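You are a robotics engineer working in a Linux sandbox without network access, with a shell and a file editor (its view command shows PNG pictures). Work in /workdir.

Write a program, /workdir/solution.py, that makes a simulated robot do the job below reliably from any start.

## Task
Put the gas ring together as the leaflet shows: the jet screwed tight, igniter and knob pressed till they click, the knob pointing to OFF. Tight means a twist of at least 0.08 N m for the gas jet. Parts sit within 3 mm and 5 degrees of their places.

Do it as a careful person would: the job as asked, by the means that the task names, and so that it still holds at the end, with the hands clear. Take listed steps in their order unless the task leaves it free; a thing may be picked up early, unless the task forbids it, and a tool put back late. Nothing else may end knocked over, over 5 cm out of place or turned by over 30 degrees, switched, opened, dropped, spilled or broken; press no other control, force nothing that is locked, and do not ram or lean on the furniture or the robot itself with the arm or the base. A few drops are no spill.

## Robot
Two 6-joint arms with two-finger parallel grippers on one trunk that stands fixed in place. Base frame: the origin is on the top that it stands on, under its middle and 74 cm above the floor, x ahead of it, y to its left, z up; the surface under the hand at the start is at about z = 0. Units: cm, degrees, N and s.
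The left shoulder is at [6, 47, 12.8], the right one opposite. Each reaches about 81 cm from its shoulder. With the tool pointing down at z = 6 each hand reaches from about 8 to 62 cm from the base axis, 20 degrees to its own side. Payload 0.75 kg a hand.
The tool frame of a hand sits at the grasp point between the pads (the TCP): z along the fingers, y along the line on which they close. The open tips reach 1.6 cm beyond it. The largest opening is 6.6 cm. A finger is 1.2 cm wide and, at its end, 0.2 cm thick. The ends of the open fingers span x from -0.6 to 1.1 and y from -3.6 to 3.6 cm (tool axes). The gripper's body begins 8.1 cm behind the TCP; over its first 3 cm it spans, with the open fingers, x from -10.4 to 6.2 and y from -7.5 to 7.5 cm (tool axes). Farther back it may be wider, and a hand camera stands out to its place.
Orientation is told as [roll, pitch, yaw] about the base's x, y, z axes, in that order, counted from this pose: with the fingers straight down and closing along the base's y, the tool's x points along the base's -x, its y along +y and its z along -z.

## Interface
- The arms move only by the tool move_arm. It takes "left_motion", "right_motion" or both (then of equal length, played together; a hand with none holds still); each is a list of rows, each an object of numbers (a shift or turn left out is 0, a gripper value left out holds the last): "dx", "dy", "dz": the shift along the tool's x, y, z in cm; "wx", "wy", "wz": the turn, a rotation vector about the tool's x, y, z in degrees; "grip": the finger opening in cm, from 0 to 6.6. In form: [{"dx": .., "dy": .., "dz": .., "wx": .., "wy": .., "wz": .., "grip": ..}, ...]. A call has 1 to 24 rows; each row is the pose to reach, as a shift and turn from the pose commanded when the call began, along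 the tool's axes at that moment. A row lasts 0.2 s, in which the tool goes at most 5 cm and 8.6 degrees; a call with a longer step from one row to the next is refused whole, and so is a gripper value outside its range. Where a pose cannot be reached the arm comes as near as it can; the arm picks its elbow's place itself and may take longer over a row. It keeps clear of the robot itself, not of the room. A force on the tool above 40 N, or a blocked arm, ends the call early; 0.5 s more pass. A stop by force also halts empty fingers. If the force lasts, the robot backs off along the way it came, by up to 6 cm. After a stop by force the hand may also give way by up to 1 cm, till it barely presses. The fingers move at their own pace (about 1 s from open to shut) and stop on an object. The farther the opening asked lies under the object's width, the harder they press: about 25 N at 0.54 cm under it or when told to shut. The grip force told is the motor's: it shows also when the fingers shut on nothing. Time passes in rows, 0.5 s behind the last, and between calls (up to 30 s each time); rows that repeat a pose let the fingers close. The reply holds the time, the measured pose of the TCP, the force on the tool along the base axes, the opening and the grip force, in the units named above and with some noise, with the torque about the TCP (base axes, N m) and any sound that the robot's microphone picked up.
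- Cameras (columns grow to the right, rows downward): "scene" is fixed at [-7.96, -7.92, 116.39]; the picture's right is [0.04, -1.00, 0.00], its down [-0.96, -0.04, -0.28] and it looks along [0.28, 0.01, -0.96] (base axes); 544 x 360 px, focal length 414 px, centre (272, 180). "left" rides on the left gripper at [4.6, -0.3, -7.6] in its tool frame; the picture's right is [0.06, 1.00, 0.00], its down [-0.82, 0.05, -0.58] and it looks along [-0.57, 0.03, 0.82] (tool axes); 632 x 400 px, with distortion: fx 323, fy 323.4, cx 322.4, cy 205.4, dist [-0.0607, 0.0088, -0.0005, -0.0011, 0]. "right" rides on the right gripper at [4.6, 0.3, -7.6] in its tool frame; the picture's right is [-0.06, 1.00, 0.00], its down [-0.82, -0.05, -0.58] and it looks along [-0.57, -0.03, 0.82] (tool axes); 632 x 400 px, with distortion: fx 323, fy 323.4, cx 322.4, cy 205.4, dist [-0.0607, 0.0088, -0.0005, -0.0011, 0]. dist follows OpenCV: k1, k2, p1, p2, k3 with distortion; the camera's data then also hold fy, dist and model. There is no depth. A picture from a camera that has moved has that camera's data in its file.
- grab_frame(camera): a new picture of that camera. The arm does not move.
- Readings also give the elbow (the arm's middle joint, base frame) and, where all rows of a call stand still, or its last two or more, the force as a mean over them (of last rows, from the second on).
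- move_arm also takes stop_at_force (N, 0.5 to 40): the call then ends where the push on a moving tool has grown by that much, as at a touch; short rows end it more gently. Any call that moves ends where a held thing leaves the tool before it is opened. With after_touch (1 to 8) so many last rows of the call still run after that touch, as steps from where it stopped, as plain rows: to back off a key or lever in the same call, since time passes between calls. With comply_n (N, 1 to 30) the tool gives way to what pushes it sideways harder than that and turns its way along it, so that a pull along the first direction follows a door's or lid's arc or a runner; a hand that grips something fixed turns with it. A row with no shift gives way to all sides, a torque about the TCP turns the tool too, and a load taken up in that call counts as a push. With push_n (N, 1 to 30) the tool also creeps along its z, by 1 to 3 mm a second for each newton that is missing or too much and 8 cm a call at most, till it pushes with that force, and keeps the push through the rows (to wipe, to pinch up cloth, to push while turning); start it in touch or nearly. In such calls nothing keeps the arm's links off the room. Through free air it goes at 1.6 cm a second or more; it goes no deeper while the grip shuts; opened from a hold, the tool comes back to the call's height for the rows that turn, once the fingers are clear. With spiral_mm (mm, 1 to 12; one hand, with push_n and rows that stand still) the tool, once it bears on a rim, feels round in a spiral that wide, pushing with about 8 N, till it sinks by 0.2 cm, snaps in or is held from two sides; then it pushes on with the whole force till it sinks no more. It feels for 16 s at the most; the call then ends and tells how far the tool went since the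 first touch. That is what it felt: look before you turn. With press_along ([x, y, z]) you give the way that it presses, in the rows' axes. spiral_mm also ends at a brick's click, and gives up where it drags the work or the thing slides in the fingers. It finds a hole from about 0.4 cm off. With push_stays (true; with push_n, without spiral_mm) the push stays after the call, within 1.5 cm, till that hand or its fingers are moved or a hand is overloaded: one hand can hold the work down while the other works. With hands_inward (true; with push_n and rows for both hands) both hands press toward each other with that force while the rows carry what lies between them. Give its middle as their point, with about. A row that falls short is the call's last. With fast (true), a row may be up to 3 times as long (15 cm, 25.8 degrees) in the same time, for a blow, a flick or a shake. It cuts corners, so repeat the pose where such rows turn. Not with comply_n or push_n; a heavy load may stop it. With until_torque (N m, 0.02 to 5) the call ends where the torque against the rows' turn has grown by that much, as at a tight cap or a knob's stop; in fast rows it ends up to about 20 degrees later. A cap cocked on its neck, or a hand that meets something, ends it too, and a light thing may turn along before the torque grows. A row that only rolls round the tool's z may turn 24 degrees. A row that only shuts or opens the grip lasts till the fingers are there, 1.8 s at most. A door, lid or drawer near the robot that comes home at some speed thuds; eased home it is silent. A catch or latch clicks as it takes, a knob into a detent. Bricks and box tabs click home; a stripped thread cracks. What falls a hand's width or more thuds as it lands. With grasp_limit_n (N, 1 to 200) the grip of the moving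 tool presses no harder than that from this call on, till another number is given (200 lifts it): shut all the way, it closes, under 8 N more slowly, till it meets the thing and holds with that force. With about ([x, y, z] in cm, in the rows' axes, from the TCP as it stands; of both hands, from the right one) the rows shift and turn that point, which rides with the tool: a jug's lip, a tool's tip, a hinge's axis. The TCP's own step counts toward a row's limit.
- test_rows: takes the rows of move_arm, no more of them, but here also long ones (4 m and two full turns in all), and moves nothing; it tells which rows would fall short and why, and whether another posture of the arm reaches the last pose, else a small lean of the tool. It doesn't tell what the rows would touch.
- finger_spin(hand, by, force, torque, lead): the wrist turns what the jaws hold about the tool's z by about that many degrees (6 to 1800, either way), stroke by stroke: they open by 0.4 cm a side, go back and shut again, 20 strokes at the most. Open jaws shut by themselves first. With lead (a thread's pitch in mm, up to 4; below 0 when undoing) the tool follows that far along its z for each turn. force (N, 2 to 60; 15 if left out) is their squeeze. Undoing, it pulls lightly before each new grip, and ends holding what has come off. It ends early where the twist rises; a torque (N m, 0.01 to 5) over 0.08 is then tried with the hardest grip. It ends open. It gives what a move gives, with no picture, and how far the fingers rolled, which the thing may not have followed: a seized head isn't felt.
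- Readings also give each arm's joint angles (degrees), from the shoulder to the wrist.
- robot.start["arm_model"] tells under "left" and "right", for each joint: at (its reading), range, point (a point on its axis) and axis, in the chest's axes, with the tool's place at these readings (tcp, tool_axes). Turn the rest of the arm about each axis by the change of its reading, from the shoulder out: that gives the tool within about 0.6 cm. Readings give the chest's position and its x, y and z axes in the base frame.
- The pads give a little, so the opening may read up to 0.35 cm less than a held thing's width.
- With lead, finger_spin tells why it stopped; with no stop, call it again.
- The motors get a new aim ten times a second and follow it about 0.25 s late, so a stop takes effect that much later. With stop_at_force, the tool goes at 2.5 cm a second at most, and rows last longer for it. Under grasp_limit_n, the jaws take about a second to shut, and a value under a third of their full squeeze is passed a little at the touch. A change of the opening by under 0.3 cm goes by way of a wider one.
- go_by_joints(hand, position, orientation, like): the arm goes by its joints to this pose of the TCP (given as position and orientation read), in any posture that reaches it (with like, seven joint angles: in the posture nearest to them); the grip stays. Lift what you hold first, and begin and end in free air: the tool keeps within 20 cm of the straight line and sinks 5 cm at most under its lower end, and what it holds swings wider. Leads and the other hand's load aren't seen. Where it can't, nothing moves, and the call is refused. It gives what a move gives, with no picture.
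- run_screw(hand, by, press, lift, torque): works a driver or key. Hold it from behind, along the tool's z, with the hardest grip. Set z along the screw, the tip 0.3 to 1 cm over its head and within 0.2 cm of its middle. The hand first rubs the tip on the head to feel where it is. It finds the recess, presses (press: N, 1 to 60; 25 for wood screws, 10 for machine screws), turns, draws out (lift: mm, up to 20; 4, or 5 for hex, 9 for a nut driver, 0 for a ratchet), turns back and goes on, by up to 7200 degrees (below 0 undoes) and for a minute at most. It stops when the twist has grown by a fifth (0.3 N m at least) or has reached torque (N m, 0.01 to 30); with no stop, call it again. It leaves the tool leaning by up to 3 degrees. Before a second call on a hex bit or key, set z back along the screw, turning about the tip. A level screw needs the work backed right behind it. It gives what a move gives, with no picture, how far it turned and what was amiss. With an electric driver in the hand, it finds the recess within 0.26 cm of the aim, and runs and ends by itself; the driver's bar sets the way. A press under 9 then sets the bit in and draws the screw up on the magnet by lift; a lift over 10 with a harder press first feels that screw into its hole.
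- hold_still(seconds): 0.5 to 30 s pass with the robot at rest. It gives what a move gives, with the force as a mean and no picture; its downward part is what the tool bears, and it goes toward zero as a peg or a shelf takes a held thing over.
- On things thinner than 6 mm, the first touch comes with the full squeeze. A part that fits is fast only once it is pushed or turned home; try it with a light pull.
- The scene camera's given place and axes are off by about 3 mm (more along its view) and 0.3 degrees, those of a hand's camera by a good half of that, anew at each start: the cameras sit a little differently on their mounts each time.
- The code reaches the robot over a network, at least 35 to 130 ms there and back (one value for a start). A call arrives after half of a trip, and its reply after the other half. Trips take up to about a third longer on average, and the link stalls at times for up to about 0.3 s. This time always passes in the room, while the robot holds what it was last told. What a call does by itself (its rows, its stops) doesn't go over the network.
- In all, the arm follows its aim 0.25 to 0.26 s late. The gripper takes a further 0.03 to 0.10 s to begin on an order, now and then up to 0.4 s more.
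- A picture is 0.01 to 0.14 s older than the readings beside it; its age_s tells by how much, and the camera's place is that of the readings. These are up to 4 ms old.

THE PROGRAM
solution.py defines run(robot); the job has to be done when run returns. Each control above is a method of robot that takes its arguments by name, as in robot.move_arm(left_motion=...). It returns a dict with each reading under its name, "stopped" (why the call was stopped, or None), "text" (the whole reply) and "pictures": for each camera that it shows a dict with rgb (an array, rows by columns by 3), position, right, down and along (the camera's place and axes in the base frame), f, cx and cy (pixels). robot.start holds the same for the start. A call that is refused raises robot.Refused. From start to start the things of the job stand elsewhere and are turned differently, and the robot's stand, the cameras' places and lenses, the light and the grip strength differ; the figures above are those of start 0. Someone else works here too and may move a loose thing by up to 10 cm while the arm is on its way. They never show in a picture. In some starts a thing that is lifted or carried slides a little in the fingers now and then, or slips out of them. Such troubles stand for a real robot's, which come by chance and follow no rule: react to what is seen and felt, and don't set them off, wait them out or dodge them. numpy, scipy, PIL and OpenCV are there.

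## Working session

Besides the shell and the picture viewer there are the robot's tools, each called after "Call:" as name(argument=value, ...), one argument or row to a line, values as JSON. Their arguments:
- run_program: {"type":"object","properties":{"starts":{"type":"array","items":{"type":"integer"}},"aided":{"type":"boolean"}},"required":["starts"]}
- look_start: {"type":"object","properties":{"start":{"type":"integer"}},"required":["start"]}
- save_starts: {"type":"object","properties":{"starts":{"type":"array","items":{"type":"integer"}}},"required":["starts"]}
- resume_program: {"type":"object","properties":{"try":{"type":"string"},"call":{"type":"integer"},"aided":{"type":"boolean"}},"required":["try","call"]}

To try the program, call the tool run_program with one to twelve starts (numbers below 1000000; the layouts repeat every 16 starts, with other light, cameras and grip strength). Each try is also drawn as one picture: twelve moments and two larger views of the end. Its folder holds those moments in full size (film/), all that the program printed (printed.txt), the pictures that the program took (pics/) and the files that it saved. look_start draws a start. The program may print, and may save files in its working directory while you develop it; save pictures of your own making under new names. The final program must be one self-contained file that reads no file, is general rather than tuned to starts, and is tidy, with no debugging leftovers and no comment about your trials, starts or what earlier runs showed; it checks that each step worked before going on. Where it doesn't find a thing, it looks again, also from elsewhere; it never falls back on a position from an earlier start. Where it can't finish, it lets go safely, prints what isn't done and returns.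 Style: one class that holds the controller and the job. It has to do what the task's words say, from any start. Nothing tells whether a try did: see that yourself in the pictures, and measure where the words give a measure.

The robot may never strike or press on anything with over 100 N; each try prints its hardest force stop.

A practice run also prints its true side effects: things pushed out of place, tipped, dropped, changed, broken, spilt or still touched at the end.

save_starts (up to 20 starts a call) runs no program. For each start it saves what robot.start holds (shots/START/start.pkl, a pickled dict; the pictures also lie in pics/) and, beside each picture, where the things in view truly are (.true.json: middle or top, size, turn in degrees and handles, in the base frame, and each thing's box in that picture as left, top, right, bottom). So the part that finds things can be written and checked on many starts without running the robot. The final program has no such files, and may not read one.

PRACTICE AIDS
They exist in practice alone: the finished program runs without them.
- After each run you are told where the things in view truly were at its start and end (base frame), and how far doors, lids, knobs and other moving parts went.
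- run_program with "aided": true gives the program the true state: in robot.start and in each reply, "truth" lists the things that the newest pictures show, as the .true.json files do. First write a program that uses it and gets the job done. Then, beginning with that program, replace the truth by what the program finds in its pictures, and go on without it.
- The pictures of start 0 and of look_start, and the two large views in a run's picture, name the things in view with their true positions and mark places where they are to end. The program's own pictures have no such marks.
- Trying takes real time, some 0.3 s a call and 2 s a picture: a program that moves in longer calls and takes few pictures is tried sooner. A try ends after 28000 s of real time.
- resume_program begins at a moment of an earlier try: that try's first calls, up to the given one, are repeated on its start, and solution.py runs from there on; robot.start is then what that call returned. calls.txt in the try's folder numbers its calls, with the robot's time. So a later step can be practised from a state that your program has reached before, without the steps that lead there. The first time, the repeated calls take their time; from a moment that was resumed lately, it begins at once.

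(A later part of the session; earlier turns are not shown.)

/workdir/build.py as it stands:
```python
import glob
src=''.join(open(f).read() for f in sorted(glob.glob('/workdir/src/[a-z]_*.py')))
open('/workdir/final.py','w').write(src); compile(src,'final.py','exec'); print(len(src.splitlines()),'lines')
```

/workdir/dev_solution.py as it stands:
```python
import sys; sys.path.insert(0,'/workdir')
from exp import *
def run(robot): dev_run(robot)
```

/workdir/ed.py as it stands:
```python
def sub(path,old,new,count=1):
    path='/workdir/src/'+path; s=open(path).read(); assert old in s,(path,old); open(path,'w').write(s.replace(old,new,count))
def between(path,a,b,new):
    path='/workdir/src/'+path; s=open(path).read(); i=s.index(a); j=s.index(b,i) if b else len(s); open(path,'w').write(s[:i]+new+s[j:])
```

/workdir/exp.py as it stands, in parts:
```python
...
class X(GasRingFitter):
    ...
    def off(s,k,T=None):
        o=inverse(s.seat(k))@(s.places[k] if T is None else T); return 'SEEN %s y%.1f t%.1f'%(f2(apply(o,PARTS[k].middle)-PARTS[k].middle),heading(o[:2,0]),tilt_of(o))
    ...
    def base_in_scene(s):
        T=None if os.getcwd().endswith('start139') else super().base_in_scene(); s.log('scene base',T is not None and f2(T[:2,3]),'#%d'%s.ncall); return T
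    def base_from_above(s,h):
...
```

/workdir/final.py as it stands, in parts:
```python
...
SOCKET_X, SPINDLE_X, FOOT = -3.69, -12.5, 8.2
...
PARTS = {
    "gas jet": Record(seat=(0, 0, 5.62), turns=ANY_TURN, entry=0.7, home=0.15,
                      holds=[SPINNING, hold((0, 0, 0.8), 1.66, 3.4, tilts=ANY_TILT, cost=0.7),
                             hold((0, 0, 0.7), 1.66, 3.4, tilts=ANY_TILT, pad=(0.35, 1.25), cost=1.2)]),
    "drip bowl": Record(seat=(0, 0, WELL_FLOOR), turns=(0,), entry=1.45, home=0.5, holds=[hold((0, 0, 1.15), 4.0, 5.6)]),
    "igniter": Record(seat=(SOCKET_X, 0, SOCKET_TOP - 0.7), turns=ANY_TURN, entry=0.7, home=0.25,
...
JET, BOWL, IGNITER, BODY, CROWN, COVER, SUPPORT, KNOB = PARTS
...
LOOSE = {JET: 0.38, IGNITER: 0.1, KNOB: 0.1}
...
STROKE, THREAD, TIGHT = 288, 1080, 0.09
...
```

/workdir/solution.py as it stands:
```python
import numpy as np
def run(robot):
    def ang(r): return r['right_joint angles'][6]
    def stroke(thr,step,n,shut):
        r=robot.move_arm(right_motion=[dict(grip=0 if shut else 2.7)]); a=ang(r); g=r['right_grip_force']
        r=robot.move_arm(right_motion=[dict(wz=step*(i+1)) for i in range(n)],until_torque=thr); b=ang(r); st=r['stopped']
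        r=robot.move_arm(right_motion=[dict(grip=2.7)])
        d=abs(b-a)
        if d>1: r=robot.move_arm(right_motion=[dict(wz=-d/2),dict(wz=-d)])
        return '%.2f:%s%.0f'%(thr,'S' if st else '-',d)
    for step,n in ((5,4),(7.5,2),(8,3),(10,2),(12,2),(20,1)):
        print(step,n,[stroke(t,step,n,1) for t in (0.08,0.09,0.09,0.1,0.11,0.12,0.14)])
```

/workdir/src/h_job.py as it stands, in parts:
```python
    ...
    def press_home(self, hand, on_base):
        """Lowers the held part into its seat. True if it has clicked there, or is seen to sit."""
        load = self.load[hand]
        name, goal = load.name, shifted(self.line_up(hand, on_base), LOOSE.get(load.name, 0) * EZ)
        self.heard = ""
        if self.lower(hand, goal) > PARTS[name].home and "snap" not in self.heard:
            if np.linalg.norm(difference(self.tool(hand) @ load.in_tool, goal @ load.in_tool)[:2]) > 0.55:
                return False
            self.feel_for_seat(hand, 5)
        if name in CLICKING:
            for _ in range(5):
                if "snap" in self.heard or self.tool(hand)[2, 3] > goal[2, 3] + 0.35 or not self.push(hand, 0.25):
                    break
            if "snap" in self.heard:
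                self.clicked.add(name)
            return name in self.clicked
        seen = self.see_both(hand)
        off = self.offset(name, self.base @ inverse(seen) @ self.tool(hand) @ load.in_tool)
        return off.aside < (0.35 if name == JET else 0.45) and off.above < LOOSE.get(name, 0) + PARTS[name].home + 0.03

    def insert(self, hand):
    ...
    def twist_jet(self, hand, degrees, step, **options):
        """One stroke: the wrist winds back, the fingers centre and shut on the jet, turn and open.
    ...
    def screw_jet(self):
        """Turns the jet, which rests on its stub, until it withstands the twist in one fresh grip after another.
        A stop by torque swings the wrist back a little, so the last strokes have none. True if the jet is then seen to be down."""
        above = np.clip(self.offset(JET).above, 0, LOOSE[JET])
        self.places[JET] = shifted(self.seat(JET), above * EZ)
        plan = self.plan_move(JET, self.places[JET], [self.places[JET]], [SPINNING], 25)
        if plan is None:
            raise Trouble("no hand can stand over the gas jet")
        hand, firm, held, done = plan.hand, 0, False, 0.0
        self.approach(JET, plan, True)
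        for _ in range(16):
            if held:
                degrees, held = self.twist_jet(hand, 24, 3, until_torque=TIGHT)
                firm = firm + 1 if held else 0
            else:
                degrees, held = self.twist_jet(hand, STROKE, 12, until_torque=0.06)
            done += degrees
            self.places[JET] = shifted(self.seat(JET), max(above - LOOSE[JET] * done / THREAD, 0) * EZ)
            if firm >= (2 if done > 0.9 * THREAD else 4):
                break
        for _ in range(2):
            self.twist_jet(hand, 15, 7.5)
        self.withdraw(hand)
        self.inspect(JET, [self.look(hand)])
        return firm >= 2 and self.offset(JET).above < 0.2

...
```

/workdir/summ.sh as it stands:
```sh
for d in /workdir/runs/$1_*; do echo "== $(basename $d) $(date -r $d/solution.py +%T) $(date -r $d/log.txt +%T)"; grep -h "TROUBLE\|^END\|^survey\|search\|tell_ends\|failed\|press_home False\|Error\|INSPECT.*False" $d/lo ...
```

```bash
cd /workdir
python - <<'E'
from ed import *
sub('h_job.py','self.twist_jet(hand, 24, 3, until_torque=TIGHT)','self.twist_jet(hand, 24, 6, until_torque=TIGHT)')
sub('h_job.py','''        return off.aside < (0.35 if name == JET else 0.45) and off.above < LOOSE.get(name, 0) + PARTS[name].home + 0.03
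''','''        lowest = off.above - FOOT * np.radians(off.tilt) if name == SUPPORT and off.aside < 0.3 and off.tilt < 4 else off.above
        return off.aside < (0.35 if name == JET else 0.45) and lowest < LOOSE.get(name, 0) + PARTS[name].home + 0.03
''')
s=open('/workdir/exp.py').read()
s=s.replace("T=None if os.getcwd().endswith('start139') else super().base_in_scene()","T=super().base_in_scene()")
open('/workdir/exp.py','w').write(s)
E
python build.py && cp dev_solution.py solution.py
```

```text
2135 lines
```

Call:
run_program(
  starts=[208,209,210,211,212,213,214,215],
)

```text
start 208: the program ran to its end; ended at 756 s after 532 calls; force stops 0; side effects: none; picture: runs/043_start208/film.png
truly, at the start (base frame, cm): gas ring base middle [35.0, -6.0, 3.8], turned -90.0 degrees; drip bowl middle [45.4, -42.7, 1.9], turned -170.0 degrees; burner body middle [17.5, -25.4, 1.7], turned -56.0 degrees; flame crown middle [22.4, -43.5, 1.7], turned -23.0 degrees; burner cover middle [25.0, -54.6, 0.9], turned -160.0 degrees; pan support middle [41.1, 32.6, 2.9], turned 155.0 degrees; control knob middle [15.4, 32.8, 1.2], turned 121.0 degrees; blue board middle [33.6, -38.7, 0.5], turned -84.0 degrees; blue board middle [34.4, 25.1, 1.0], turned -95.0 degrees; leaflet middle [61.6, -3.4, 13.3], turned -92.0 degrees
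truly, at the end (base frame, cm): gas ring base middle [35.0, -6.1, 3.8], turned -90.0 degrees; drip bowl middle [36.6, -6.1, 5.5], turned -89.0 degrees; burner cover middle [36.6, -6.2, 8.8], turned -79.0 degrees; pan support middle [36.7, -6.1, 8.4], turned 180.0 degrees; control knob middle [24.2, -6.0, 7.4], turned -90.0 degrees; blue board middle [33.6, -38.6, 0.5], turned -84.0 degrees; blue board middle [34.4, 25.1, 1.0], turned -95.0 degrees
The gas ring is put together.

start 209: the program ran to its end; ended at 888 s after 580 calls; force stops 0; side effects: none; picture: runs/043_start209/film.png
truly, at the start (base frame, cm): gas ring base middle [30.0, -6.0, 3.8], turned -90.0 degrees; drip bowl middle [38.6, -44.0, 1.9], turned -91.0 degrees; burner body middle [13.1, -23.7, 2.7], turned 81.0 degrees; flame crown middle [30.2, -57.3, 0.7], turned 99.0 degrees; burner cover middle [9.8, -12.6, 0.7], turned -115.0 degrees; pan support middle [35.8, 24.3, 3.4], turned -103.0 degrees; gas jet middle [15.5, 16.0, 0.9], turned -64.0 degrees; control knob middle [18.3, 40.8, 1.8], turned 49.0 degrees; blue board middle [28.4, -33.5, 0.5], turned -84.0 degrees; leaflet middle [56.8, -3.6, 13.3], turned -89.0 degrees; blue board middle [31.7, 26.2, 1.0], turned -103.0 degrees
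truly, at the end (base frame, cm): gas ring base middle [30.0, -6.1, 3.8], turned -90.0 degrees; drip bowl middle [31.8, -6.1, 5.5], turned -89.0 degrees; burner body middle [31.7, -6.1, 6.3], turned 50.0 degrees; flame crown middle [31.8, -6.1, 8.1], turned 116.0 degrees; burner cover middle [31.8, -6.1, 8.8], turned -99.0 degrees; pan support middle [31.7, -6.1, 8.4], turned -90.0 degrees; igniter middle [28.0, -6.1, 6.4], turned -88.0 degrees; control knob middle [19.2, -6.0, 7.4], turned -90.0 degrees; blue board middle [28.4, -33.5, 0.5], turned -84.0 degrees; blue board middle [32.0, 26.1, 1.0], turned -102.0 degrees; leaflet middle [56.8, -3.6, 13.3], turned -89.0 degrees
The gas ring is put together.

start 210: the program ran to its end; ended at 638 s after 441 calls; force stops 0; side effects: none; picture: runs/043_start210/film.png
truly, at the start (base frame, cm): gas ring base middle [35.0, 4.0, 3.8], turned -90.0 degrees; drip bowl middle [48.7, -36.3, 1.9], turned 149.0 degrees; burner body middle [28.7, -31.5, 2.7], turned -65.0 degrees; flame crown middle [19.1, -21.1, 1.3], turned 148.0 degrees; burner cover middle [22.0, -40.8, 0.7], turned -102.0 degrees; pan support middle [34.4, 39.1, 3.4], turned 126.0 degrees; gas jet middle [15.7, 24.0, 0.9], turned -134.0 degrees; igniter middle [30.8, 19.3, 1.7], turned -6.0 degrees; control knob middle [17.4, 13.1, 1.2], turned 66.0 degrees; blue board middle [37.1, -28.2, 0.5], turned -72.0 degrees; leaflet middle [60.5, 4.0, 13.3], turned -90.0 degrees; blue board middle [33.9, 34.4, 1.0], turned -106.0 degrees
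truly, at the end (base frame, cm): gas ring base middle [35.0, 4.0, 3.8], turned -90.0 degrees; drip bowl middle [36.7, 3.9, 5.5], turned -90.0 degrees; burner body middle [36.7, 3.9, 6.3], turned -35.0 degrees; flame crown middle [36.6, 3.9, 8.1], turned 55.0 degrees; burner cover middle [36.5, 3.9, 8.8], turned 108.0 degrees; pan support middle [36.8, 3.9, 8.4], turned 90.0 degrees; igniter middle [33.0, 4.0, 6.4], turned 39.0 degrees; control knob middle [24.2, 4.0, 7.4], turned -90.0 degrees; blue board middle [33.9, 34.4, 1.0], turned -106.0 degrees; blue board middle [37.1, -28.2, 0.5], turned -72.0 degrees
The gas ring is put together.

start 211: the program ran to its end; ended at 691 s after 486 calls; force stops 0; side effects: none; picture: runs/043_start211/film.png
truly, at the start (base frame, cm): gas ring base middle [35.0, -1.5, 3.8], turned -92.0 degrees; drip bowl middle [36.2, -46.3, 1.9], turned -69.0 degrees; burner body middle [19.6, -31.7, 2.7], turned 152.0 degrees; flame crown middle [13.6, -11.1, 0.7], turned 133.0 degrees; burner cover middle [21.6, -46.4, 1.7], turned 101.0 degrees; pan support middle [37.1, 28.9, 3.4], turned -95.0 degrees; igniter middle [45.4, 13.6, 0.5], turned -12.0 degrees; control knob middle [20.9, 14.8, 1.2], turned -98.0 degrees; blue board middle [34.2, -34.8, 0.5], turned -82.0 degrees; leaflet middle [60.5, -1.0, 13.3], turned -90.0 degrees; blue board middle [32.7, 30.2, 1.0], turned -95.0 degrees
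truly, at the end (base frame, cm): gas ring base middle [35.0, -1.5, 3.8], turned -92.0 degrees; drip bowl middle [36.6, -1.5, 5.5], turned -92.0 degrees; burner body middle [36.7, -1.6, 6.3], turned 144.0 degrees; flame crown middle [36.7, -1.6, 8.1], turned 85.0 degrees; burner cover middle [36.7, -1.6, 8.8], turned -67.0 degrees; pan support middle [36.7, -1.6, 8.4], turned -92.0 degrees; igniter middle [33.0, -1.5, 6.4], turned 61.0 degrees; control knob middle [24.2, -1.2, 7.4], turned -92.0 degrees; blue board middle [34.2, -34.8, 0.5], turned -82.0 degrees; blue board middle [32.7, 30.2, 1.0], turned -95.0 degrees
The gas ring is put together.

start 212: the program ran to its end; ended at 598 s after 409 calls; force stops 0; side effects: none; picture: runs/043_start212/film.png
truly, at the start (base frame, cm): gas ring base middle [35.0, -6.0, 3.8], turned -90.0 degrees; drip bowl middle [49.2, -40.5, 1.9], turned -78.0 degrees; burner body middle [15.2, -12.4, 1.7], turned 177.0 degrees; flame crown middle [18.5, -24.0, 1.2], turned 72.0 degrees; burner cover middle [16.2, -34.9, 0.7], turned 121.0 degrees; pan support middle [44.3, 29.9, 2.9], turned 90.0 degrees; gas jet middle [17.4, 20.0, 0.9], turned 100.0 degrees; control knob middle [39.2, 15.3, 2.2], turned 59.0 degrees; blue board middle [36.3, 27.2, 1.0], turned -100.0 degrees; blue board middle [35.9, -35.4, 0.5], turned -77.0 degrees; leaflet middle [61.3, -6.1, 13.3], turned -90.0 degrees
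truly, at the end (base frame, cm): gas ring base middle [35.0, -6.0, 3.8], turned -90.0 degrees; drip bowl middle [36.7, -6.0, 5.5], turned -91.0 degrees; flame crown middle [36.7, -6.1, 8.1], turned 26.0 degrees; burner cover middle [36.6, -6.1, 8.8], turned -164.0 degrees; pan support middle [36.7, -6.0, 8.4], turned 90.0 degrees; control knob middle [24.2, -6.0, 7.4], turned -90.0 degrees; blue board middle [35.9, -35.4, 0.5], turned -77.0 degrees; blue board middle [36.3, 27.2, 1.0], turned -100.0 degrees
The gas ring is put together.

start 213: the program ran to its end; ended at 581 s after 439 calls; force stops 0; side effects: none; picture: runs/043_start213/film.png
truly, at the start (base frame, cm): gas ring base middle [34.3, 4.7, 3.8], turned -90.0 degrees; drip bowl middle [35.3, -45.7, 1.6], turned -69.0 degrees; burner body middle [49.5, -28.4, 2.7], turned -111.0 degrees; flame crown middle [20.6, -31.9, 1.3], turned -132.0 degrees; burner cover middle [20.2, -24.2, 1.7], turned -1.0 degrees; pan support middle [34.4, 33.8, 3.4], turned 71.0 degrees; gas jet middle [33.5, 53.9, 0.9], turned 71.0 degrees; control knob middle [46.2, 46.2, 2.2], turned 75.0 degrees; blue board middle [38.5, 36.9, 1.0], turned -114.0 degrees; blue board middle [37.3, -28.9, 0.5], turned -66.0 degrees; leaflet middle [60.7, 4.5, 13.3], turned -88.0 degrees
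truly, at the end (base frame, cm): gas ring base middle [34.2, 4.7, 3.8], turned -90.0 degrees; drip bowl middle [35.9, 4.7, 5.5], turned -91.0 degrees; burner body middle [36.0, 4.8, 6.3], turned -96.0 degrees; flame crown middle [36.0, 4.8, 8.1], turned 80.0 degrees; burner cover middle [36.1, 4.8, 8.8], turned 71.0 degrees; pan support middle [35.9, 4.7, 8.4], turned -1.0 degrees; igniter middle [32.2, 4.8, 6.4], turned -87.0 degrees; control knob middle [23.4, 4.8, 7.4], turned -91.0 degrees; blue board middle [38.5, 36.9, 1.0], turned -114.0 degrees; blue board middle [37.3, -28.9, 0.5], turned -66.0 degrees
The gas ring is put together.

start 214: the program ran to its end; ended at 587 s after 443 calls; force stops 0; side effects: none; picture: runs/043_start214/film.png
truly, at the start (base frame, cm): gas ring base middle [34.3, -6.2, 3.8], turned -88.0 degrees; drip bowl middle [47.9, -41.5, 1.9], turned -37.0 degrees; burner body middle [31.8, -29.6, 2.7], turned 101.0 degrees; flame crown middle [20.2, -41.6, 1.5], turned -74.0 degrees; burner cover middle [19.2, -34.0, 1.7], turned -26.0 degrees; pan support middle [39.9, 29.0, 3.4], turned -25.0 degrees; igniter middle [33.5, 10.8, 1.7], turned 58.0 degrees; control knob middle [14.4, 27.5, 1.2], turned -27.0 degrees; blue board middle [35.7, -39.8, 0.5], turned -77.0 degrees; blue board middle [33.5, 25.7, 1.0], turned -103.0 degrees; leaflet middle [61.3, -5.7, 13.3], turned -88.0 degrees
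truly, at the end (base frame, cm): gas ring base middle [34.2, -6.3, 3.8], turned -89.0 degrees; drip bowl middle [35.9, -6.4, 5.5], turned -88.0 degrees; burner cover middle [36.0, -6.3, 8.8], turned -69.0 degrees; pan support middle [35.9, -6.3, 8.4], turned 1.0 degrees; control knob middle [23.4, -6.6, 7.4], turned -89.0 degrees; blue board middle [35.7, -39.8, 0.5], turned -77.0 degrees; blue board middle [33.5, 25.7, 1.0], turned -103.0 degrees
The gas ring is put together.

start 215: the program ran to its end; ended at 638 s after 453 calls; force stops 1, the hardest at 40 N; side effects: none; picture: runs/043_start215/film.png
truly, at the start (base frame, cm): gas ring base middle [30.0, 4.0, 3.8], turned -90.0 degrees; drip bowl middle [33.9, -20.7, 1.9], turned 25.0 degrees; burner body middle [24.1, -42.6, 2.2], turned -92.0 degrees; flame crown middle [37.3, -35.5, 1.7], turned 64.0 degrees; burner cover middle [10.3, -9.3, 0.7], turned 4.0 degrees; pan support middle [32.5, 28.1, 3.4], turned -18.0 degrees; gas jet middle [12.6, 32.9, 0.9], turned -87.0 degrees; control knob middle [24.8, 48.8, 1.9], turned -33.0 degrees; leaflet middle [55.5, 4.0, 13.3], turned -90.0 degrees; blue board middle [31.5, 33.5, 1.0], turned -102.0 degrees; blue board middle [31.5, -25.5, 0.5], turned -78.0 degrees
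truly, at the end (base frame, cm): gas ring base middle [30.0, 4.0, 3.8], turned -90.0 degrees; drip bowl middle [31.7, 4.0, 5.5], turned -92.0 degrees; burner body middle [31.7, 4.0, 6.3], turned 35.0 degrees; flame crown middle [31.6, 4.1, 8.1], turned 125.0 degrees; burner cover middle [31.6, 4.1, 8.8], turned -11.0 degrees; pan support middle [31.6, 4.0, 8.4], turned -90.0 degrees; igniter middle [28.0, 4.0, 6.4], turned 62.0 degrees; control knob middle [19.2, 4.0, 7.4], turned -90.0 degrees; blue board middle [31.5, 33.3, 1.0], turned -102.0 degrees; blue board middle [31.5, -25.5, 0.5], turned -78.0 degrees; leaflet middle [55.5, 4.0, 13.3], turned -90.0 degrees
The gas ring is put together.
```

```bash
cd /workdir
cp final.py final_043.py; bash summ.sh 043; grep -h -B6 -A6 "force on the tool\|above 40\|overload" runs/043_start215/log.txt | cut -c1-200 | head -40
```

```text
== 043_start208 01:32:42 01:56:41
survey: wall-base 63.7 boards 2 missing []
  press_home False #110 F[-0.10 1.80 -0.20] w1.56
  press_home False #125 F[-1.40 1.20 1.50] w1.56
  press_home False #139 F[-0.10 2.00 0.60] w1.56
!! TROUBLE in try_part #141 the gas jet does not go into its seat
!! TROUBLE in set_down #142 the gas jet cannot be set down as it is held
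!! TROUBLE in set_down #142 the gas jet cannot be set down as it is held
INSPECT gas jet #159 q0.83 SEEN [2.08 -2.05 -0.98] y30.5 t0.9  False
END t=756 real=1437 calls 532 cpu=101 mem=283 8
72:t=132 250:t=417 289:t=477 325:t=515 360:t=550 396:t=590 427:t=626 472:t=672 
288F 288F 288F 288F 241T 3T 2T 15F 15F g24
== 043_start209 01:32:42 01:58:05
survey: wall-base 64.0 boards 2 missing []
  examine failed control knob #397 2 [18.67 40.78 1.03] 
  search control knob #397-463 [21.97 8.04 5.27] 
  examine failed control knob #468 2 [21.97 8.04 5.27] 
  search control knob #468-500 [18.58 40.19 0.83] 
END t=888 real=1521 calls 580 cpu=143 mem=279 8
71:t=130 159:t=295 206:t=345 244:t=395 280:t=434 320:t=476 352:t=507 393:t=549 
288F 288F 288F 264T 7T 1T 15F 15F g31
== 043_start210 01:32:42 01:52:31
survey: wall-base 63.7 boards 2 missing []
!! TROUBLE in try_part #317 the burner cover is not where it was
  examine failed burner cover #321 2 [21.25 -40.90 -0.04] 
INSPECT burner cover #436 q0.52 SEEN [-0.21 -0.08 0.12] y-149.9 t0.1  False
END t=638 real=1187 calls 441 cpu=79 mem=274 8
71:t=138 153:t=291 192:t=341 225:t=389 277:t=441 311:t=476 363:t=544 395:t=583 
288F 288F 288F 207T 11T 11T 15F 15F g21
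== 043_start211 01:33:13 01:54:56
survey: wall-base 64.3 boards 2 missing []
  tell_ends [-0.88 -0.47 0.02] [-0.89 -0.46 0.01] #94
INSPECT gas jet #94 q0.64 SEEN [-12.32 4.67 0.43] y-149.9 t88.9  False
INSPECT igniter #250 q0.60 SEEN [-8.55 4.73 0.10] y143.0 t90.8  False
END t=691 real=1300 calls 486 cpu=110 mem=282 8
67:t=115 178:t=323 216:t=366 280:t=455 318:t=495 359:t=535 403:t=587 443:t=637 
288F 288F 288F 233T 5T 3T 15F 15F g33
== 043_start212 01:33:13 01:52:38
survey: wall-base 63.8 boards 2 missing []
END t=598 real=1162 calls 409 cpu=87 mem=292 8
72:t=130 170:t=305 205:t=347 240:t=391 279:t=441 307:t=468 332:t=500 368:t=541 
288F 287F 288F 211T 1T 0T 15F 15F g26
== 043_start213 01:32:42 01:51:26
survey: wall-base 62.9 boards 2 missing []
END t=580 real=1122 calls 439 cpu=87 mem=288 8
62:t=108 166:t=276 214:t=332 244:t=371 283:t=413 315:t=449 352:t=488 387:t=523 
288F 288F 288F 3T 24F 199T 1T 1T 15F 15F g32
== 043_start214 01:33:12 01:52:19
survey: wall-base 63.8 boards 2 missing []
END t=587 real=1146 calls 443 cpu=84 mem=286 8
69:t=127 158:t=279 198:t=321 239:t=367 281:t=407 314:t=443 346:t=474 390:t=519 
288F 288F 288F 229T 3T 2T 15F 14F g33
== 043_start215 01:33:14 01:54:00
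survey: wall-base 63.5 boards 2 missing []
  press_home False #231 F[-3.00 7.30 16.60] w0.86
!! TROUBLE in try_part #409 the left hand met something
!! TROUBLE in withdraw #410 the pan support slipped out of the fingers
END t=638 real=1243 calls 453 cpu=89 mem=258 8
62:t=108 157:t=274 200:t=330 252:t=398 292:t=448 329:t=488 379:t=538 415:t=581 
288F 288F 288F 232T 9T 11T 15F 15F g33
     base [-0.01 0.16 -0.03 0.05 -0.09 0.05]
      SEEN [-0.03 -0.37 2.68] y-0.4 t0.2 
     steer True 8 [-0.15 0.12 -0.01 1.23 1.04 0.02] dq [-0.26 0.79 -1.73 0.34 2.20 0.21]
  load q0.75 s0.84 [0.00 -0.00 0.00 -0.03 -0.04 0.00]  #407 F[-3.10 2.60 -6.40] w4.66
     base [-0.00 0.06 0.08 -0.05 -0.07 0.09]
      SEEN [-0.10 -0.01 0.93] y-0.1 t1.6 
    #409 t=574.6 ['stopped in row 2 (left hand): the force on the tool passed its limit at 40 N (the readings are from after the stop); the commanded pose is now the measured one']
!! TROUBLE in try_part #409 the left hand met something
    #410 t=576.1 ['stopped in row 3 (left hand): the held thing left the tool; the commanded pose is now the measured one']
!! TROUBLE in withdraw #410 the pan support slipped out of the fingers
     base [-0.04 -0.07 -0.09 0.09 -0.23 0.29]
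INSPECT pan support #415 q0.85 SEEN [-0.09 0.04 0.05] y-0.1 t0.1  True
located pan support #415 [31.82 4.11 6.17] 
```

Call:
run_program(
  starts=[216,217,218,219,220,221,222,223],
)

```text
start 216: the program ran to its end; ended at 616 s after 449 calls; force stops 0; side effects: none; picture: runs/044_start216/film.png
truly, at the start (base frame, cm): gas ring base middle [28.3, -6.3, 3.8], turned -92.0 degrees; drip bowl middle [38.8, -46.9, 1.9], turned -108.0 degrees; burner body middle [20.8, -49.1, 2.7], turned -143.0 degrees; burner cover middle [14.1, -25.3, 1.4], turned 18.0 degrees; pan support middle [36.9, 30.0, 2.9], turned 22.0 degrees; gas jet middle [32.8, 10.2, 0.9], turned -135.0 degrees; igniter middle [19.7, 34.7, 2.7], turned 175.0 degrees; control knob middle [10.9, 14.4, 1.2], turned 71.0 degrees; blue board middle [28.7, -38.0, 0.5], turned -87.0 degrees; leaflet middle [56.4, -4.9, 13.3], turned -90.0 degrees; blue board middle [29.7, 24.6, 1.0], turned -90.0 degrees
truly, at the end (base frame, cm): gas ring base middle [28.3, -6.4, 3.8], turned -92.0 degrees; drip bowl middle [29.9, -6.5, 5.5], turned -91.0 degrees; burner body middle [30.0, -6.4, 6.3], turned -87.0 degrees; flame crown middle [30.1, -6.4, 8.1], turned 30.0 degrees; burner cover middle [30.0, -6.4, 8.8], turned -40.0 degrees; pan support middle [30.0, -6.4, 8.4], turned -3.0 degrees; igniter middle [26.3, -6.3, 6.4], turned -18.0 degrees; control knob middle [17.5, -5.9, 7.4], turned -94.0 degrees; blue board middle [28.7, -38.0, 0.5], turned -87.0 degrees; blue board middle [29.7, 24.6, 1.0], turned -90.0 degrees; leaflet middle [56.4, -4.9, 13.3], turned -90.0 degrees
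The gas ring is put together.

start 217: the program ran to its end; ended at 602 s after 416 calls; force stops 0; side effects: none; picture: runs/044_start217/film.png
truly, at the start (base frame, cm): gas ring base middle [35.0, -6.0, 3.8], turned -90.0 degrees; drip bowl middle [45.1, -46.2, 1.9], turned 129.0 degrees; burner body middle [25.4, -26.9, 2.7], turned 12.0 degrees; flame crown middle [9.6, -14.6, 0.7], turned 157.0 degrees; burner cover middle [20.4, -40.9, 0.9], turned 11.0 degrees; pan support middle [43.6, 26.2, 3.4], turned -16.0 degrees; igniter middle [22.4, 38.7, 1.7], turned 76.0 degrees; control knob middle [25.6, 34.8, 2.2], turned 53.0 degrees; blue board middle [37.2, -35.9, 0.5], turned -77.0 degrees; blue board middle [36.8, 24.6, 1.0], turned -100.0 degrees; leaflet middle [60.5, -6.0, 13.3], turned -90.0 degrees
truly, at the end (base frame, cm): gas ring base middle [35.0, -6.0, 3.8], turned -90.0 degrees; drip bowl middle [36.7, -6.0, 5.5], turned -89.0 degrees; flame crown middle [36.8, -6.1, 8.1], turned 138.0 degrees; burner cover middle [36.8, -6.1, 8.8], turned -36.0 degrees; pan support middle [36.7, -6.0, 8.4], turned -90.0 degrees; control knob middle [24.2, -6.0, 7.4], turned -90.0 degrees; blue board middle [37.2, -35.9, 0.5], turned -77.0 degrees; blue board middle [36.8, 24.6, 1.0], turned -100.0 degrees; leaflet middle [60.5, -6.0, 13.3], turned -90.0 degrees
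The gas ring is put together.

start 218: the program ran to its end; ended at 598 s after 439 calls; force stops 0; side effects: none; picture: runs/044_start218/film.png
truly, at the start (base frame, cm): gas ring base middle [35.0, 4.0, 3.8], turned -90.0 degrees; drip bowl middle [32.5, -19.0, 1.9], turned 115.0 degrees; burner body middle [12.9, -25.9, 1.7], turned -110.0 degrees; flame crown middle [17.8, -15.1, 1.2], turned 168.0 degrees; burner cover middle [24.1, -41.0, 1.7], turned 100.0 degrees; pan support middle [39.4, 31.2, 3.4], turned -94.0 degrees; control knob middle [20.8, 43.7, 2.2], turned 178.0 degrees; blue board middle [35.0, 32.5, 1.0], turned -94.0 degrees; blue board middle [33.8, -26.5, 0.5], turned -78.0 degrees; leaflet middle [60.7, 0.1, 13.3], turned -89.0 degrees
truly, at the end (base frame, cm): gas ring base middle [35.0, 4.0, 3.8], turned -90.0 degrees; drip bowl middle [36.8, 4.1, 5.5], turned -90.0 degrees; burner body middle [36.7, 4.1, 6.3], turned -99.0 degrees; flame crown middle [36.7, 4.2, 8.1], turned 123.0 degrees; burner cover middle [36.7, 4.2, 8.8], turned -86.0 degrees; pan support middle [36.7, 4.0, 8.4], turned -180.0 degrees; igniter middle [33.0, 4.0, 6.4], turned 130.0 degrees; control knob middle [24.2, 4.0, 7.4], turned -90.0 degrees; blue board middle [35.0, 32.5, 1.0], turned -94.0 degrees; blue board middle [33.8, -26.5, 0.5], turned -78.0 degrees
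The gas ring is put together.

start 219: the program ran to its end; ended at 614 s after 432 calls; force stops 0; side effects: none; picture: runs/044_start219/film.png
truly, at the start (base frame, cm): gas ring base middle [33.7, -6.4, 3.8], turned -92.0 degrees; drip bowl middle [37.6, -30.0, 1.9], turned 99.0 degrees; burner body middle [30.9, -53.1, 1.7], turned -87.0 degrees; flame crown middle [19.9, -31.5, 1.6], turned 122.0 degrees; burner cover middle [22.5, -52.5, 0.9], turned -81.0 degrees; pan support middle [40.1, 26.2, 3.4], turned -99.0 degrees; control knob middle [25.2, 36.4, 2.2], turned 178.0 degrees; blue board middle [35.8, -35.9, 0.5], turned -83.0 degrees; leaflet middle [60.5, -6.0, 13.3], turned -90.0 degrees; blue board middle [35.8, 27.9, 1.0], turned -99.0 degrees
truly, at the end (base frame, cm): gas ring base middle [33.7, -6.4, 3.8], turned -92.0 degrees; drip bowl middle [35.4, -6.6, 5.5], turned -93.0 degrees; burner body middle [35.4, -6.5, 6.3], turned -33.0 degrees; flame crown middle [35.4, -6.4, 8.1], turned -134.0 degrees; burner cover middle [35.4, -6.4, 8.8], turned 63.0 degrees; pan support middle [35.4, -6.5, 8.4], turned 178.0 degrees; igniter middle [31.7, -6.4, 6.4], turned 31.0 degrees; control knob middle [22.9, -6.0, 7.4], turned -93.0 degrees; blue board middle [35.8, -35.8, 0.5], turned -83.0 degrees; blue board middle [35.8, 27.9, 1.0], turned -99.0 degrees
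The gas ring is put together.

start 220: the program ran to its end; ended at 646 s after 505 calls; force stops 0; side effects: none; picture: runs/044_start220/film.png
truly, at the start (base frame, cm): gas ring base middle [35.0, -1.0, 3.8], turned -90.0 degrees; drip bowl middle [39.6, -23.1, 1.9], turned -172.0 degrees; burner body middle [17.8, -29.0, 1.7], turned 60.0 degrees; flame crown middle [13.8, -14.2, 0.7], turned 19.0 degrees; burner cover middle [17.8, -38.3, 0.7], turned 21.0 degrees; pan support middle [36.0, 27.5, 3.4], turned 177.0 degrees; control knob middle [25.0, 47.9, 1.2], turned -119.0 degrees; blue board middle [36.5, -29.6, 0.5], turned -81.0 degrees; blue board middle [33.8, 31.1, 1.0], turned -94.0 degrees; leaflet middle [61.5, -0.6, 13.3], turned -91.0 degrees
truly, at the end (base frame, cm): gas ring base middle [35.0, -1.0, 3.8], turned -90.0 degrees; drip bowl middle [36.7, -0.9, 5.5], turned -91.0 degrees; burner body middle [36.7, -1.0, 6.3], turned 44.0 degrees; flame crown middle [36.6, -1.0, 8.1], turned -28.0 degrees; burner cover middle [36.6, -1.0, 8.8], turned -144.0 degrees; pan support middle [36.7, -1.0, 8.4], turned -180.0 degrees; igniter middle [33.0, -1.0, 6.4], turned -22.0 degrees; control knob middle [24.2, -1.0, 7.4], turned -90.0 degrees; blue board middle [33.8, 31.1, 1.0], turned -94.0 degrees; blue board middle [36.5, -29.6, 0.5], turned -81.0 degrees
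The gas ring is put together.

start 221: the program ran to its end; ended at 196 s after 100 calls; force stops 0; side effects: none; picture: runs/044_start221/film.png
truly, at the start (base frame, cm): gas ring base middle [35.0, 9.0, 3.8], turned -90.0 degrees; drip bowl middle [45.2, -24.7, 1.9], turned -160.0 degrees; burner body middle [16.4, -21.5, 1.7], turned -100.0 degrees; flame crown middle [30.9, -32.6, 1.7], turned 114.0 degrees; burner cover middle [20.8, -7.4, 0.7], turned 176.0 degrees; pan support middle [40.9, 40.0, 3.4], turned -105.0 degrees; gas jet middle [15.6, 35.2, 0.9], turned 129.0 degrees; igniter middle [38.5, 26.2, 1.7], turned 139.0 degrees; control knob middle [22.4, 38.7, 2.2], turned -28.0 degrees; blue board middle [36.5, -20.5, 0.5], turned -78.0 degrees; leaflet middle [60.5, 9.0, 13.3], turned -90.0 degrees; blue board middle [36.8, 42.1, 1.0], turned -105.0 degrees
truly, at the end (base frame, cm): gas ring base middle [35.0, 9.0, 3.8], turned -90.0 degrees; drip bowl middle [45.2, -24.7, 1.9], turned -160.0 degrees; burner body middle [16.4, -21.5, 1.7], turned -100.0 degrees; flame crown middle [30.9, -32.6, 1.7], turned 114.0 degrees; burner cover middle [20.8, -7.4, 0.7], turned 176.0 degrees; pan support middle [40.9, 40.0, 3.4], turned -105.0 degrees; gas jet middle [16.5, 41.9, 0.9], turned 123.0 degrees; control knob middle [22.4, 38.7, 2.2], turned -28.0 degrees; blue board middle [36.8, 42.1, 1.0], turned -105.0 degrees; blue board middle [36.5, -20.5, 0.5], turned -78.0 degrees
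                                    like=list(self.reply[hand + "_joint angles"])))
                                      ^^^^^^^^^^^^^^^^^^^^^^^^^^^^^^^^^^^^^^^^^^^^^^^
  File "/workdir/exp.py", line 16, in note
    s.ncall+=1; s.upd(r); s.guard()
                          ~~~~~~~^^
  File "/workdir/exp.py", line 11, in guard
    if time.time()-s.t0>s.LIMIT or s.ntrouble>s.TROUBLES or os.path.exists('/workdir/STOP'): raise SystemError('dev guard')
                                                                                             ^^^^^^^^^^^^^^^^^^^^^^^^^^^^^^
SystemError: dev guard

start 222: the program ran to its end; ended at 685 s after 520 calls; force stops 0; side effects: none; picture: runs/044_start222/film.png
truly, at the start (base frame, cm): gas ring base middle [35.0, -5.8, 3.8], turned -92.0 degrees; drip bowl middle [48.5, -41.4, 1.9], turned 72.0 degrees; burner body middle [30.4, -28.8, 2.7], turned -75.0 degrees; flame crown middle [19.4, -35.7, 1.6], turned -128.0 degrees; burner cover middle [31.9, -47.1, 1.7], turned -63.0 degrees; pan support middle [41.5, 28.0, 2.9], turned -7.0 degrees; gas jet middle [39.9, 12.0, 1.9], turned 36.0 degrees; control knob middle [17.9, 37.7, 1.2], turned 41.0 degrees; blue board middle [33.8, 24.4, 1.0], turned -106.0 degrees; blue board middle [35.4, -36.3, 0.5], turned -75.0 degrees; leaflet middle [61.5, -5.5, 13.3], turned -92.0 degrees
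truly, at the end (base frame, cm): gas ring base middle [34.9, -6.1, 3.8], turned -93.0 degrees; drip bowl middle [36.5, -6.2, 5.5], turned -92.0 degrees; flame crown middle [36.7, -6.2, 8.1], turned 157.0 degrees; burner cover middle [36.7, -6.2, 8.8], turned -23.0 degrees; pan support middle [36.6, -6.3, 8.4], turned -93.0 degrees; control knob middle [24.1, -5.6, 7.4], turned -93.0 degrees; blue board middle [35.4, -36.3, 0.5], turned -75.0 degrees; blue board middle [33.8, 24.4, 1.0], turned -106.0 degrees
The gas ring is put together.

start 223: the program ran to its end; ended at 629 s after 440 calls; force stops 0; side effects: none; picture: runs/044_start223/film.png
truly, at the start (base frame, cm): gas ring base middle [33.8, 8.3, 3.8], turned -91.0 degrees; drip bowl middle [51.5, -28.3, 1.9], turned -38.0 degrees; burner body middle [17.8, -17.0, 1.7], turned -7.0 degrees; flame crown middle [29.8, -10.8, 1.7], turned 118.0 degrees; burner cover middle [24.6, -36.2, 1.7], turned -127.0 degrees; pan support middle [38.5, 36.2, 3.4], turned -99.0 degrees; gas jet middle [21.5, 28.6, 1.9], turned 129.0 degrees; igniter middle [22.9, 54.4, 0.5], turned 171.0 degrees; control knob middle [15.7, 27.2, 1.2], turned 167.0 degrees; blue board middle [36.6, -22.2, 0.5], turned -81.0 degrees; blue board middle [34.2, 37.9, 1.0], turned -99.0 degrees; leaflet middle [61.2, 9.7, 13.3], turned -88.0 degrees
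truly, at the end (base frame, cm): gas ring base middle [33.8, 8.4, 3.8], turned -91.0 degrees; drip bowl middle [35.5, 8.3, 5.5], turned -91.0 degrees; burner body middle [35.5, 8.4, 6.3], turned 145.0 degrees; flame crown middle [35.4, 8.4, 8.1], turned 146.0 degrees; burner cover middle [35.4, 8.4, 8.8], turned 82.0 degrees; pan support middle [35.5, 8.3, 8.4], turned 179.0 degrees; igniter middle [31.8, 8.4, 6.4], turned 121.0 degrees; control knob middle [23.0, 8.5, 7.4], turned -90.0 degrees; blue board middle [34.2, 37.9, 1.0], turned -99.0 degrees; blue board middle [36.6, -22.2, 0.5], turned -81.0 degrees; leaflet middle [61.2, 9.7, 13.3], turned -88.0 degrees
The gas ring is put together.
```

```bash
cd /workdir
bash summ.sh 044; cut -c1-200 runs/044_start221/log.txt | head -70
```

```text
== 044_start216 02:01:01 02:22:55
!! TROUBLE in get_ready #17 the left arm was stopped on its way
survey: wall-base 64.3 boards 2 missing []
END t=616 real=1312 calls 449 cpu=54 mem=268 8
86:t=150 171:t=298 215:t=344 257:t=396 295:t=447 330:t=480 357:t=507 394:t=547 
288F 288F 288F 259T 2T 3T 15F 15F g23
== 044_start217 02:01:03 02:22:40
survey: wall-base 63.7 boards 2 missing []
END t=602 real=1296 calls 416 cpu=58 mem=282 8
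78:t=148 159:t=299 196:t=339 226:t=384 272:t=435 308:t=468 342:t=506 377:t=544 
288F 288F 288F 269T 2T 3T 15F 15F g24
== 044_start218 02:00:04 02:23:09
survey: wall-base 63.9 boards 2 missing []
  examine failed igniter #198 2 [23.38 27.28 1.64] 
INSPECT control knob #397 q0.81 SEEN [0.47 4.80 0.00] y-119.6 t0.5  False
END t=598 real=1384 calls 439 cpu=70 mem=269 8
62:t=104 147:t=255 193:t=307 232:t=348 275:t=402 307:t=436 334:t=467 372:t=508 
288F 288F 288F 204T 8T 8T 15F 15F g28
== 044_start219 02:01:03 02:22:59
survey: wall-base 64.3 boards 2 missing []
END t=614 real=1315 calls 432 cpu=58 mem=268 8
74:t=135 164:t=304 207:t=351 244:t=393 275:t=427 312:t=465 347:t=504 378:t=540 
288F 288F 287F 254T 3T 2T 14F 15F g27
== 044_start220 02:00:08 02:27:43
survey: wall-base 63.6 boards 2 missing []
  press_home False #401 F[3.60 -2.90 4.50] w4.64
  press_home False #423 F[1.70 -2.20 2.20] w4.65
!! TROUBLE in try_part #458 the left arm does not reach
!! TROUBLE in withdraw #458 the left arm does not reach
END t=646 real=1653 calls 505 cpu=76 mem=308 8
72:t=123 176:t=285 224:t=333 251:t=362 291:t=404 318:t=433 353:t=475 462:t=597 
288F 288F 288F 288F 47T 10T 9T 15F 15F g25
== 044_start221 02:01:04 02:08:34
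survey: wall-base 63.7 boards 2 missing []
!! TROUBLE in try_part #76 the gas jet is not where it was
  examine failed gas jet #80 2 [16.38 35.04 0.19] 
!! TROUBLE in try_part #83 the left arm was stopped on its way
!! TROUBLE in try_part #85 the left arm was stopped on its way
!! TROUBLE in try_part #87 the left arm was stopped on its way
!! TROUBLE in try_part #89 the left arm was stopped on its way
!! TROUBLE in try_part #91 the left arm was stopped on its way
!! TROUBLE in try_part #93 the left arm was stopped on its way
!! TROUBLE in try_part #95 the left arm was stopped on its way
!! TROUBLE in try_part #97 the left arm was stopped on its way
!! TROUBLE in try_part #99 the left arm was stopped on its way
    if time.time()-s.t0>s.LIMIT or s.ntrouble>s.TROUBLES or os.path.exists('/workdir/STOP'): raise SystemError('dev guard')
SystemError: dev guard
END t=195 real=449 calls 100 cpu=41 mem=296 0
68:t=114 

== 044_start222 02:00:04 02:25:49
survey: wall-base 63.6 boards 2 missing []
!! TROUBLE in try_part #463 the control knob slipped out of the fingers
  examine failed control knob #468 2 [28.05 18.38 1.00] 
  search control knob #468-474 [23.87 29.72 1.77] 
END t=685 real=1544 calls 520 cpu=84 mem=300 8
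74:t=128 224:t=347 263:t=394 289:t=422 325:t=457 365:t=499 405:t=539 447:t=580 
287F 288F 288F 34T 24F 48T 24F 28T 24F 31T 23F 35T 23F 36T 8T 4T 15F 13F g27
== 044_start223 02:00:08 02:24:18
survey: wall-base 64.1 boards 2 missing []
INSPECT drip bowl #208 q0.52 SEEN [-0.01 0.34 -0.05] y-1.6 t0.8  False
END t=629 real=1449 calls 440 cpu=72 mem=297 8
71:t=131 169:t=285 213:t=341 244:t=381 287:t=442 326:t=496 364:t=537 403:t=579 
288F 288F 288F 216T 2T 1T 15F 15F g30
scene base [37.03 8.97] #5
calib [37.78 8.84] [-2.16 -0.79 0.63 5.10 -2.44 -0.85] [-0.54 -0.02 0.11 0.56 -2.01 2.65]
survey: wall-base 63.7 boards 2 missing []
    pan support [41.75 39.85 1.09] 
    drip bowl [46.03 -24.94 0.86] 
    flame crown [31.66 -32.76 0.92] 
    burner cover [21.68 -7.50 -0.03] 
    burner body [17.30 -21.56 -0.07] 
    control knob [23.23 38.32 1.00] 
    gas jet [16.41 34.94 -0.03] 
    igniter [39.82 26.63 -0.10] 
CHECKPOINT 68 gas jet t=114 real=322
located gas jet #74 [16.38 35.04 0.19] 
approach gas jet left tilt 0 cost 1.5 pad [0.   1.05] goal [37.78 8.84 5.62] T0 real=377
  down q0.00  miss [0.08 -0.04 4.07 0.16 -0.29 0.43] #76 F[-0.30 0.00 1.30] w3.38
!! TROUBLE in try_part #76 the gas jet is not where it was
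  examine failed gas jet #80 2 [16.38 35.04 0.19] 
    #83 t=179.1 ["left hand out of reach, approached as far as the arm can: row 24 (row 24: the arm would meet the robot's body; short by 3.3 cm and 1.0 degrees)"]
!! TROUBLE in try_part #83 the left arm was stopped on its way
    #85 t=181.1 ["left hand out of reach, approached as far as the arm can: row 3 (row 3: the arm would meet the robot's body; short by 3.1 cm and 1.0 degrees)"]
!! TROUBLE in try_part #85 the left arm was stopped on its way
    #87 t=183.0 ["left hand out of reach, approached as far as the arm can: row 3 (row 3: the arm would meet the robot's body; short by 3.3 cm and 1.0 degrees)"]
!! TROUBLE in try_part #87 the left arm was stopped on its way
    #89 t=185.0 ["left hand out of reach, approached as far as the arm can: row 3 (row 3: the arm would meet the robot's body; short by 3.3 cm and 1.0 degrees)"]
!! TROUBLE in try_part #89 the left arm was stopped on its way
    #91 t=187.0 ["left hand out of reach, approached as far as the arm can: row 3 (row 3: the arm would meet the robot's body; short by 3.2 cm and 1.0 degrees)"]
!! TROUBLE in try_part #91 the left arm was stopped on its way
    #93 t=189.0 ["left hand out of reach, approached as far as the arm can: row 3 (row 3: the arm would meet the robot's body; short by 3.3 cm and 1.0 degrees)"]
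!! TROUBLE in try_part #93 the left arm was stopped on its way
    #95 t=190.9 ["left hand out of reach, approached as far as the arm can: row 3 (row 3: the arm would meet the robot's body; short by 3.2 cm and 1.0 degrees)"]
!! TROUBLE in try_part #95 the left arm was stopped on its way
    #97 t=192.9 ["left hand out of reach, approached as far as the arm can: row 3 (row 3: the arm would meet the robot's body; short by 3.3 cm and 1.0 degrees)"]
!! TROUBLE in try_part #97 the left arm was stopped on its way
    #99 t=194.9 ["left hand out of reach, approached as far as the arm can: row 3 (row 3: the arm would meet the robot's body; short by 3.2 cm and 1.0 degrees)"]
!! TROUBLE in try_part #99 the left arm was stopped on its way
Traceback (most recent call last):
  File "/workdir/exp.py", line 116, in dev_run
    s.run()
    ~~~~~^^
  File "/tmp/_all_1000.py", line 2129, in run
    self.attempt(self.park, hand)
    ~~~~~~~~~~~~^^^^^^^^^^^^^^^^^
  File "/workdir/exp.py", line 48, in attempt
    s.trouble0=s.trouble; s.trouble=None; r=super().attempt(step,*a)
                                            ~~~~~~~~~~~~~~~^^^^^^^^^
  File "/tmp/_all_1000.py", line 2066, in attempt
    return step(*arguments)
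  File "/tmp/_all_1000.py", line 1317, in park
    self.relax(hand)
    ~~~~~~~~~~^^^^^^
  File "/tmp/_all_1000.py", line 1025, in relax
    self.note(self.robot.go_by_joints(hand=hand, position=T[:3, 3].tolist(), orientation=angles.tolist(),
    ~~~~~~~~~^^^^^^^^^^^^^^^^^^^^^^^^^^^^^^^^^^^^^^^^^^^^^^^^^^^^^^^^^^^^^^^^^^^^^^^^^^^^^^^^^^^^^^^^^^^^
  File "/workdir/exp.py", line 16, in note
    s.ncall+=1; s.upd(r); s.guard()
                          ~~~~~~~^^
  File "/workdir/exp.py", line 11, in guard
    if time.time()-s.t0>s.LIMIT or s.ntrouble>s.TROUBLES or os.path.exists('/workdir/STOP'): raise SystemError('dev guard')
                                                                                             ^^^^^^^^^^^^^^^^^^^^^^^^^^^^^^
SystemError: dev guard

END t=195 real=449 calls 100 cpu=41 mem=296 0
```

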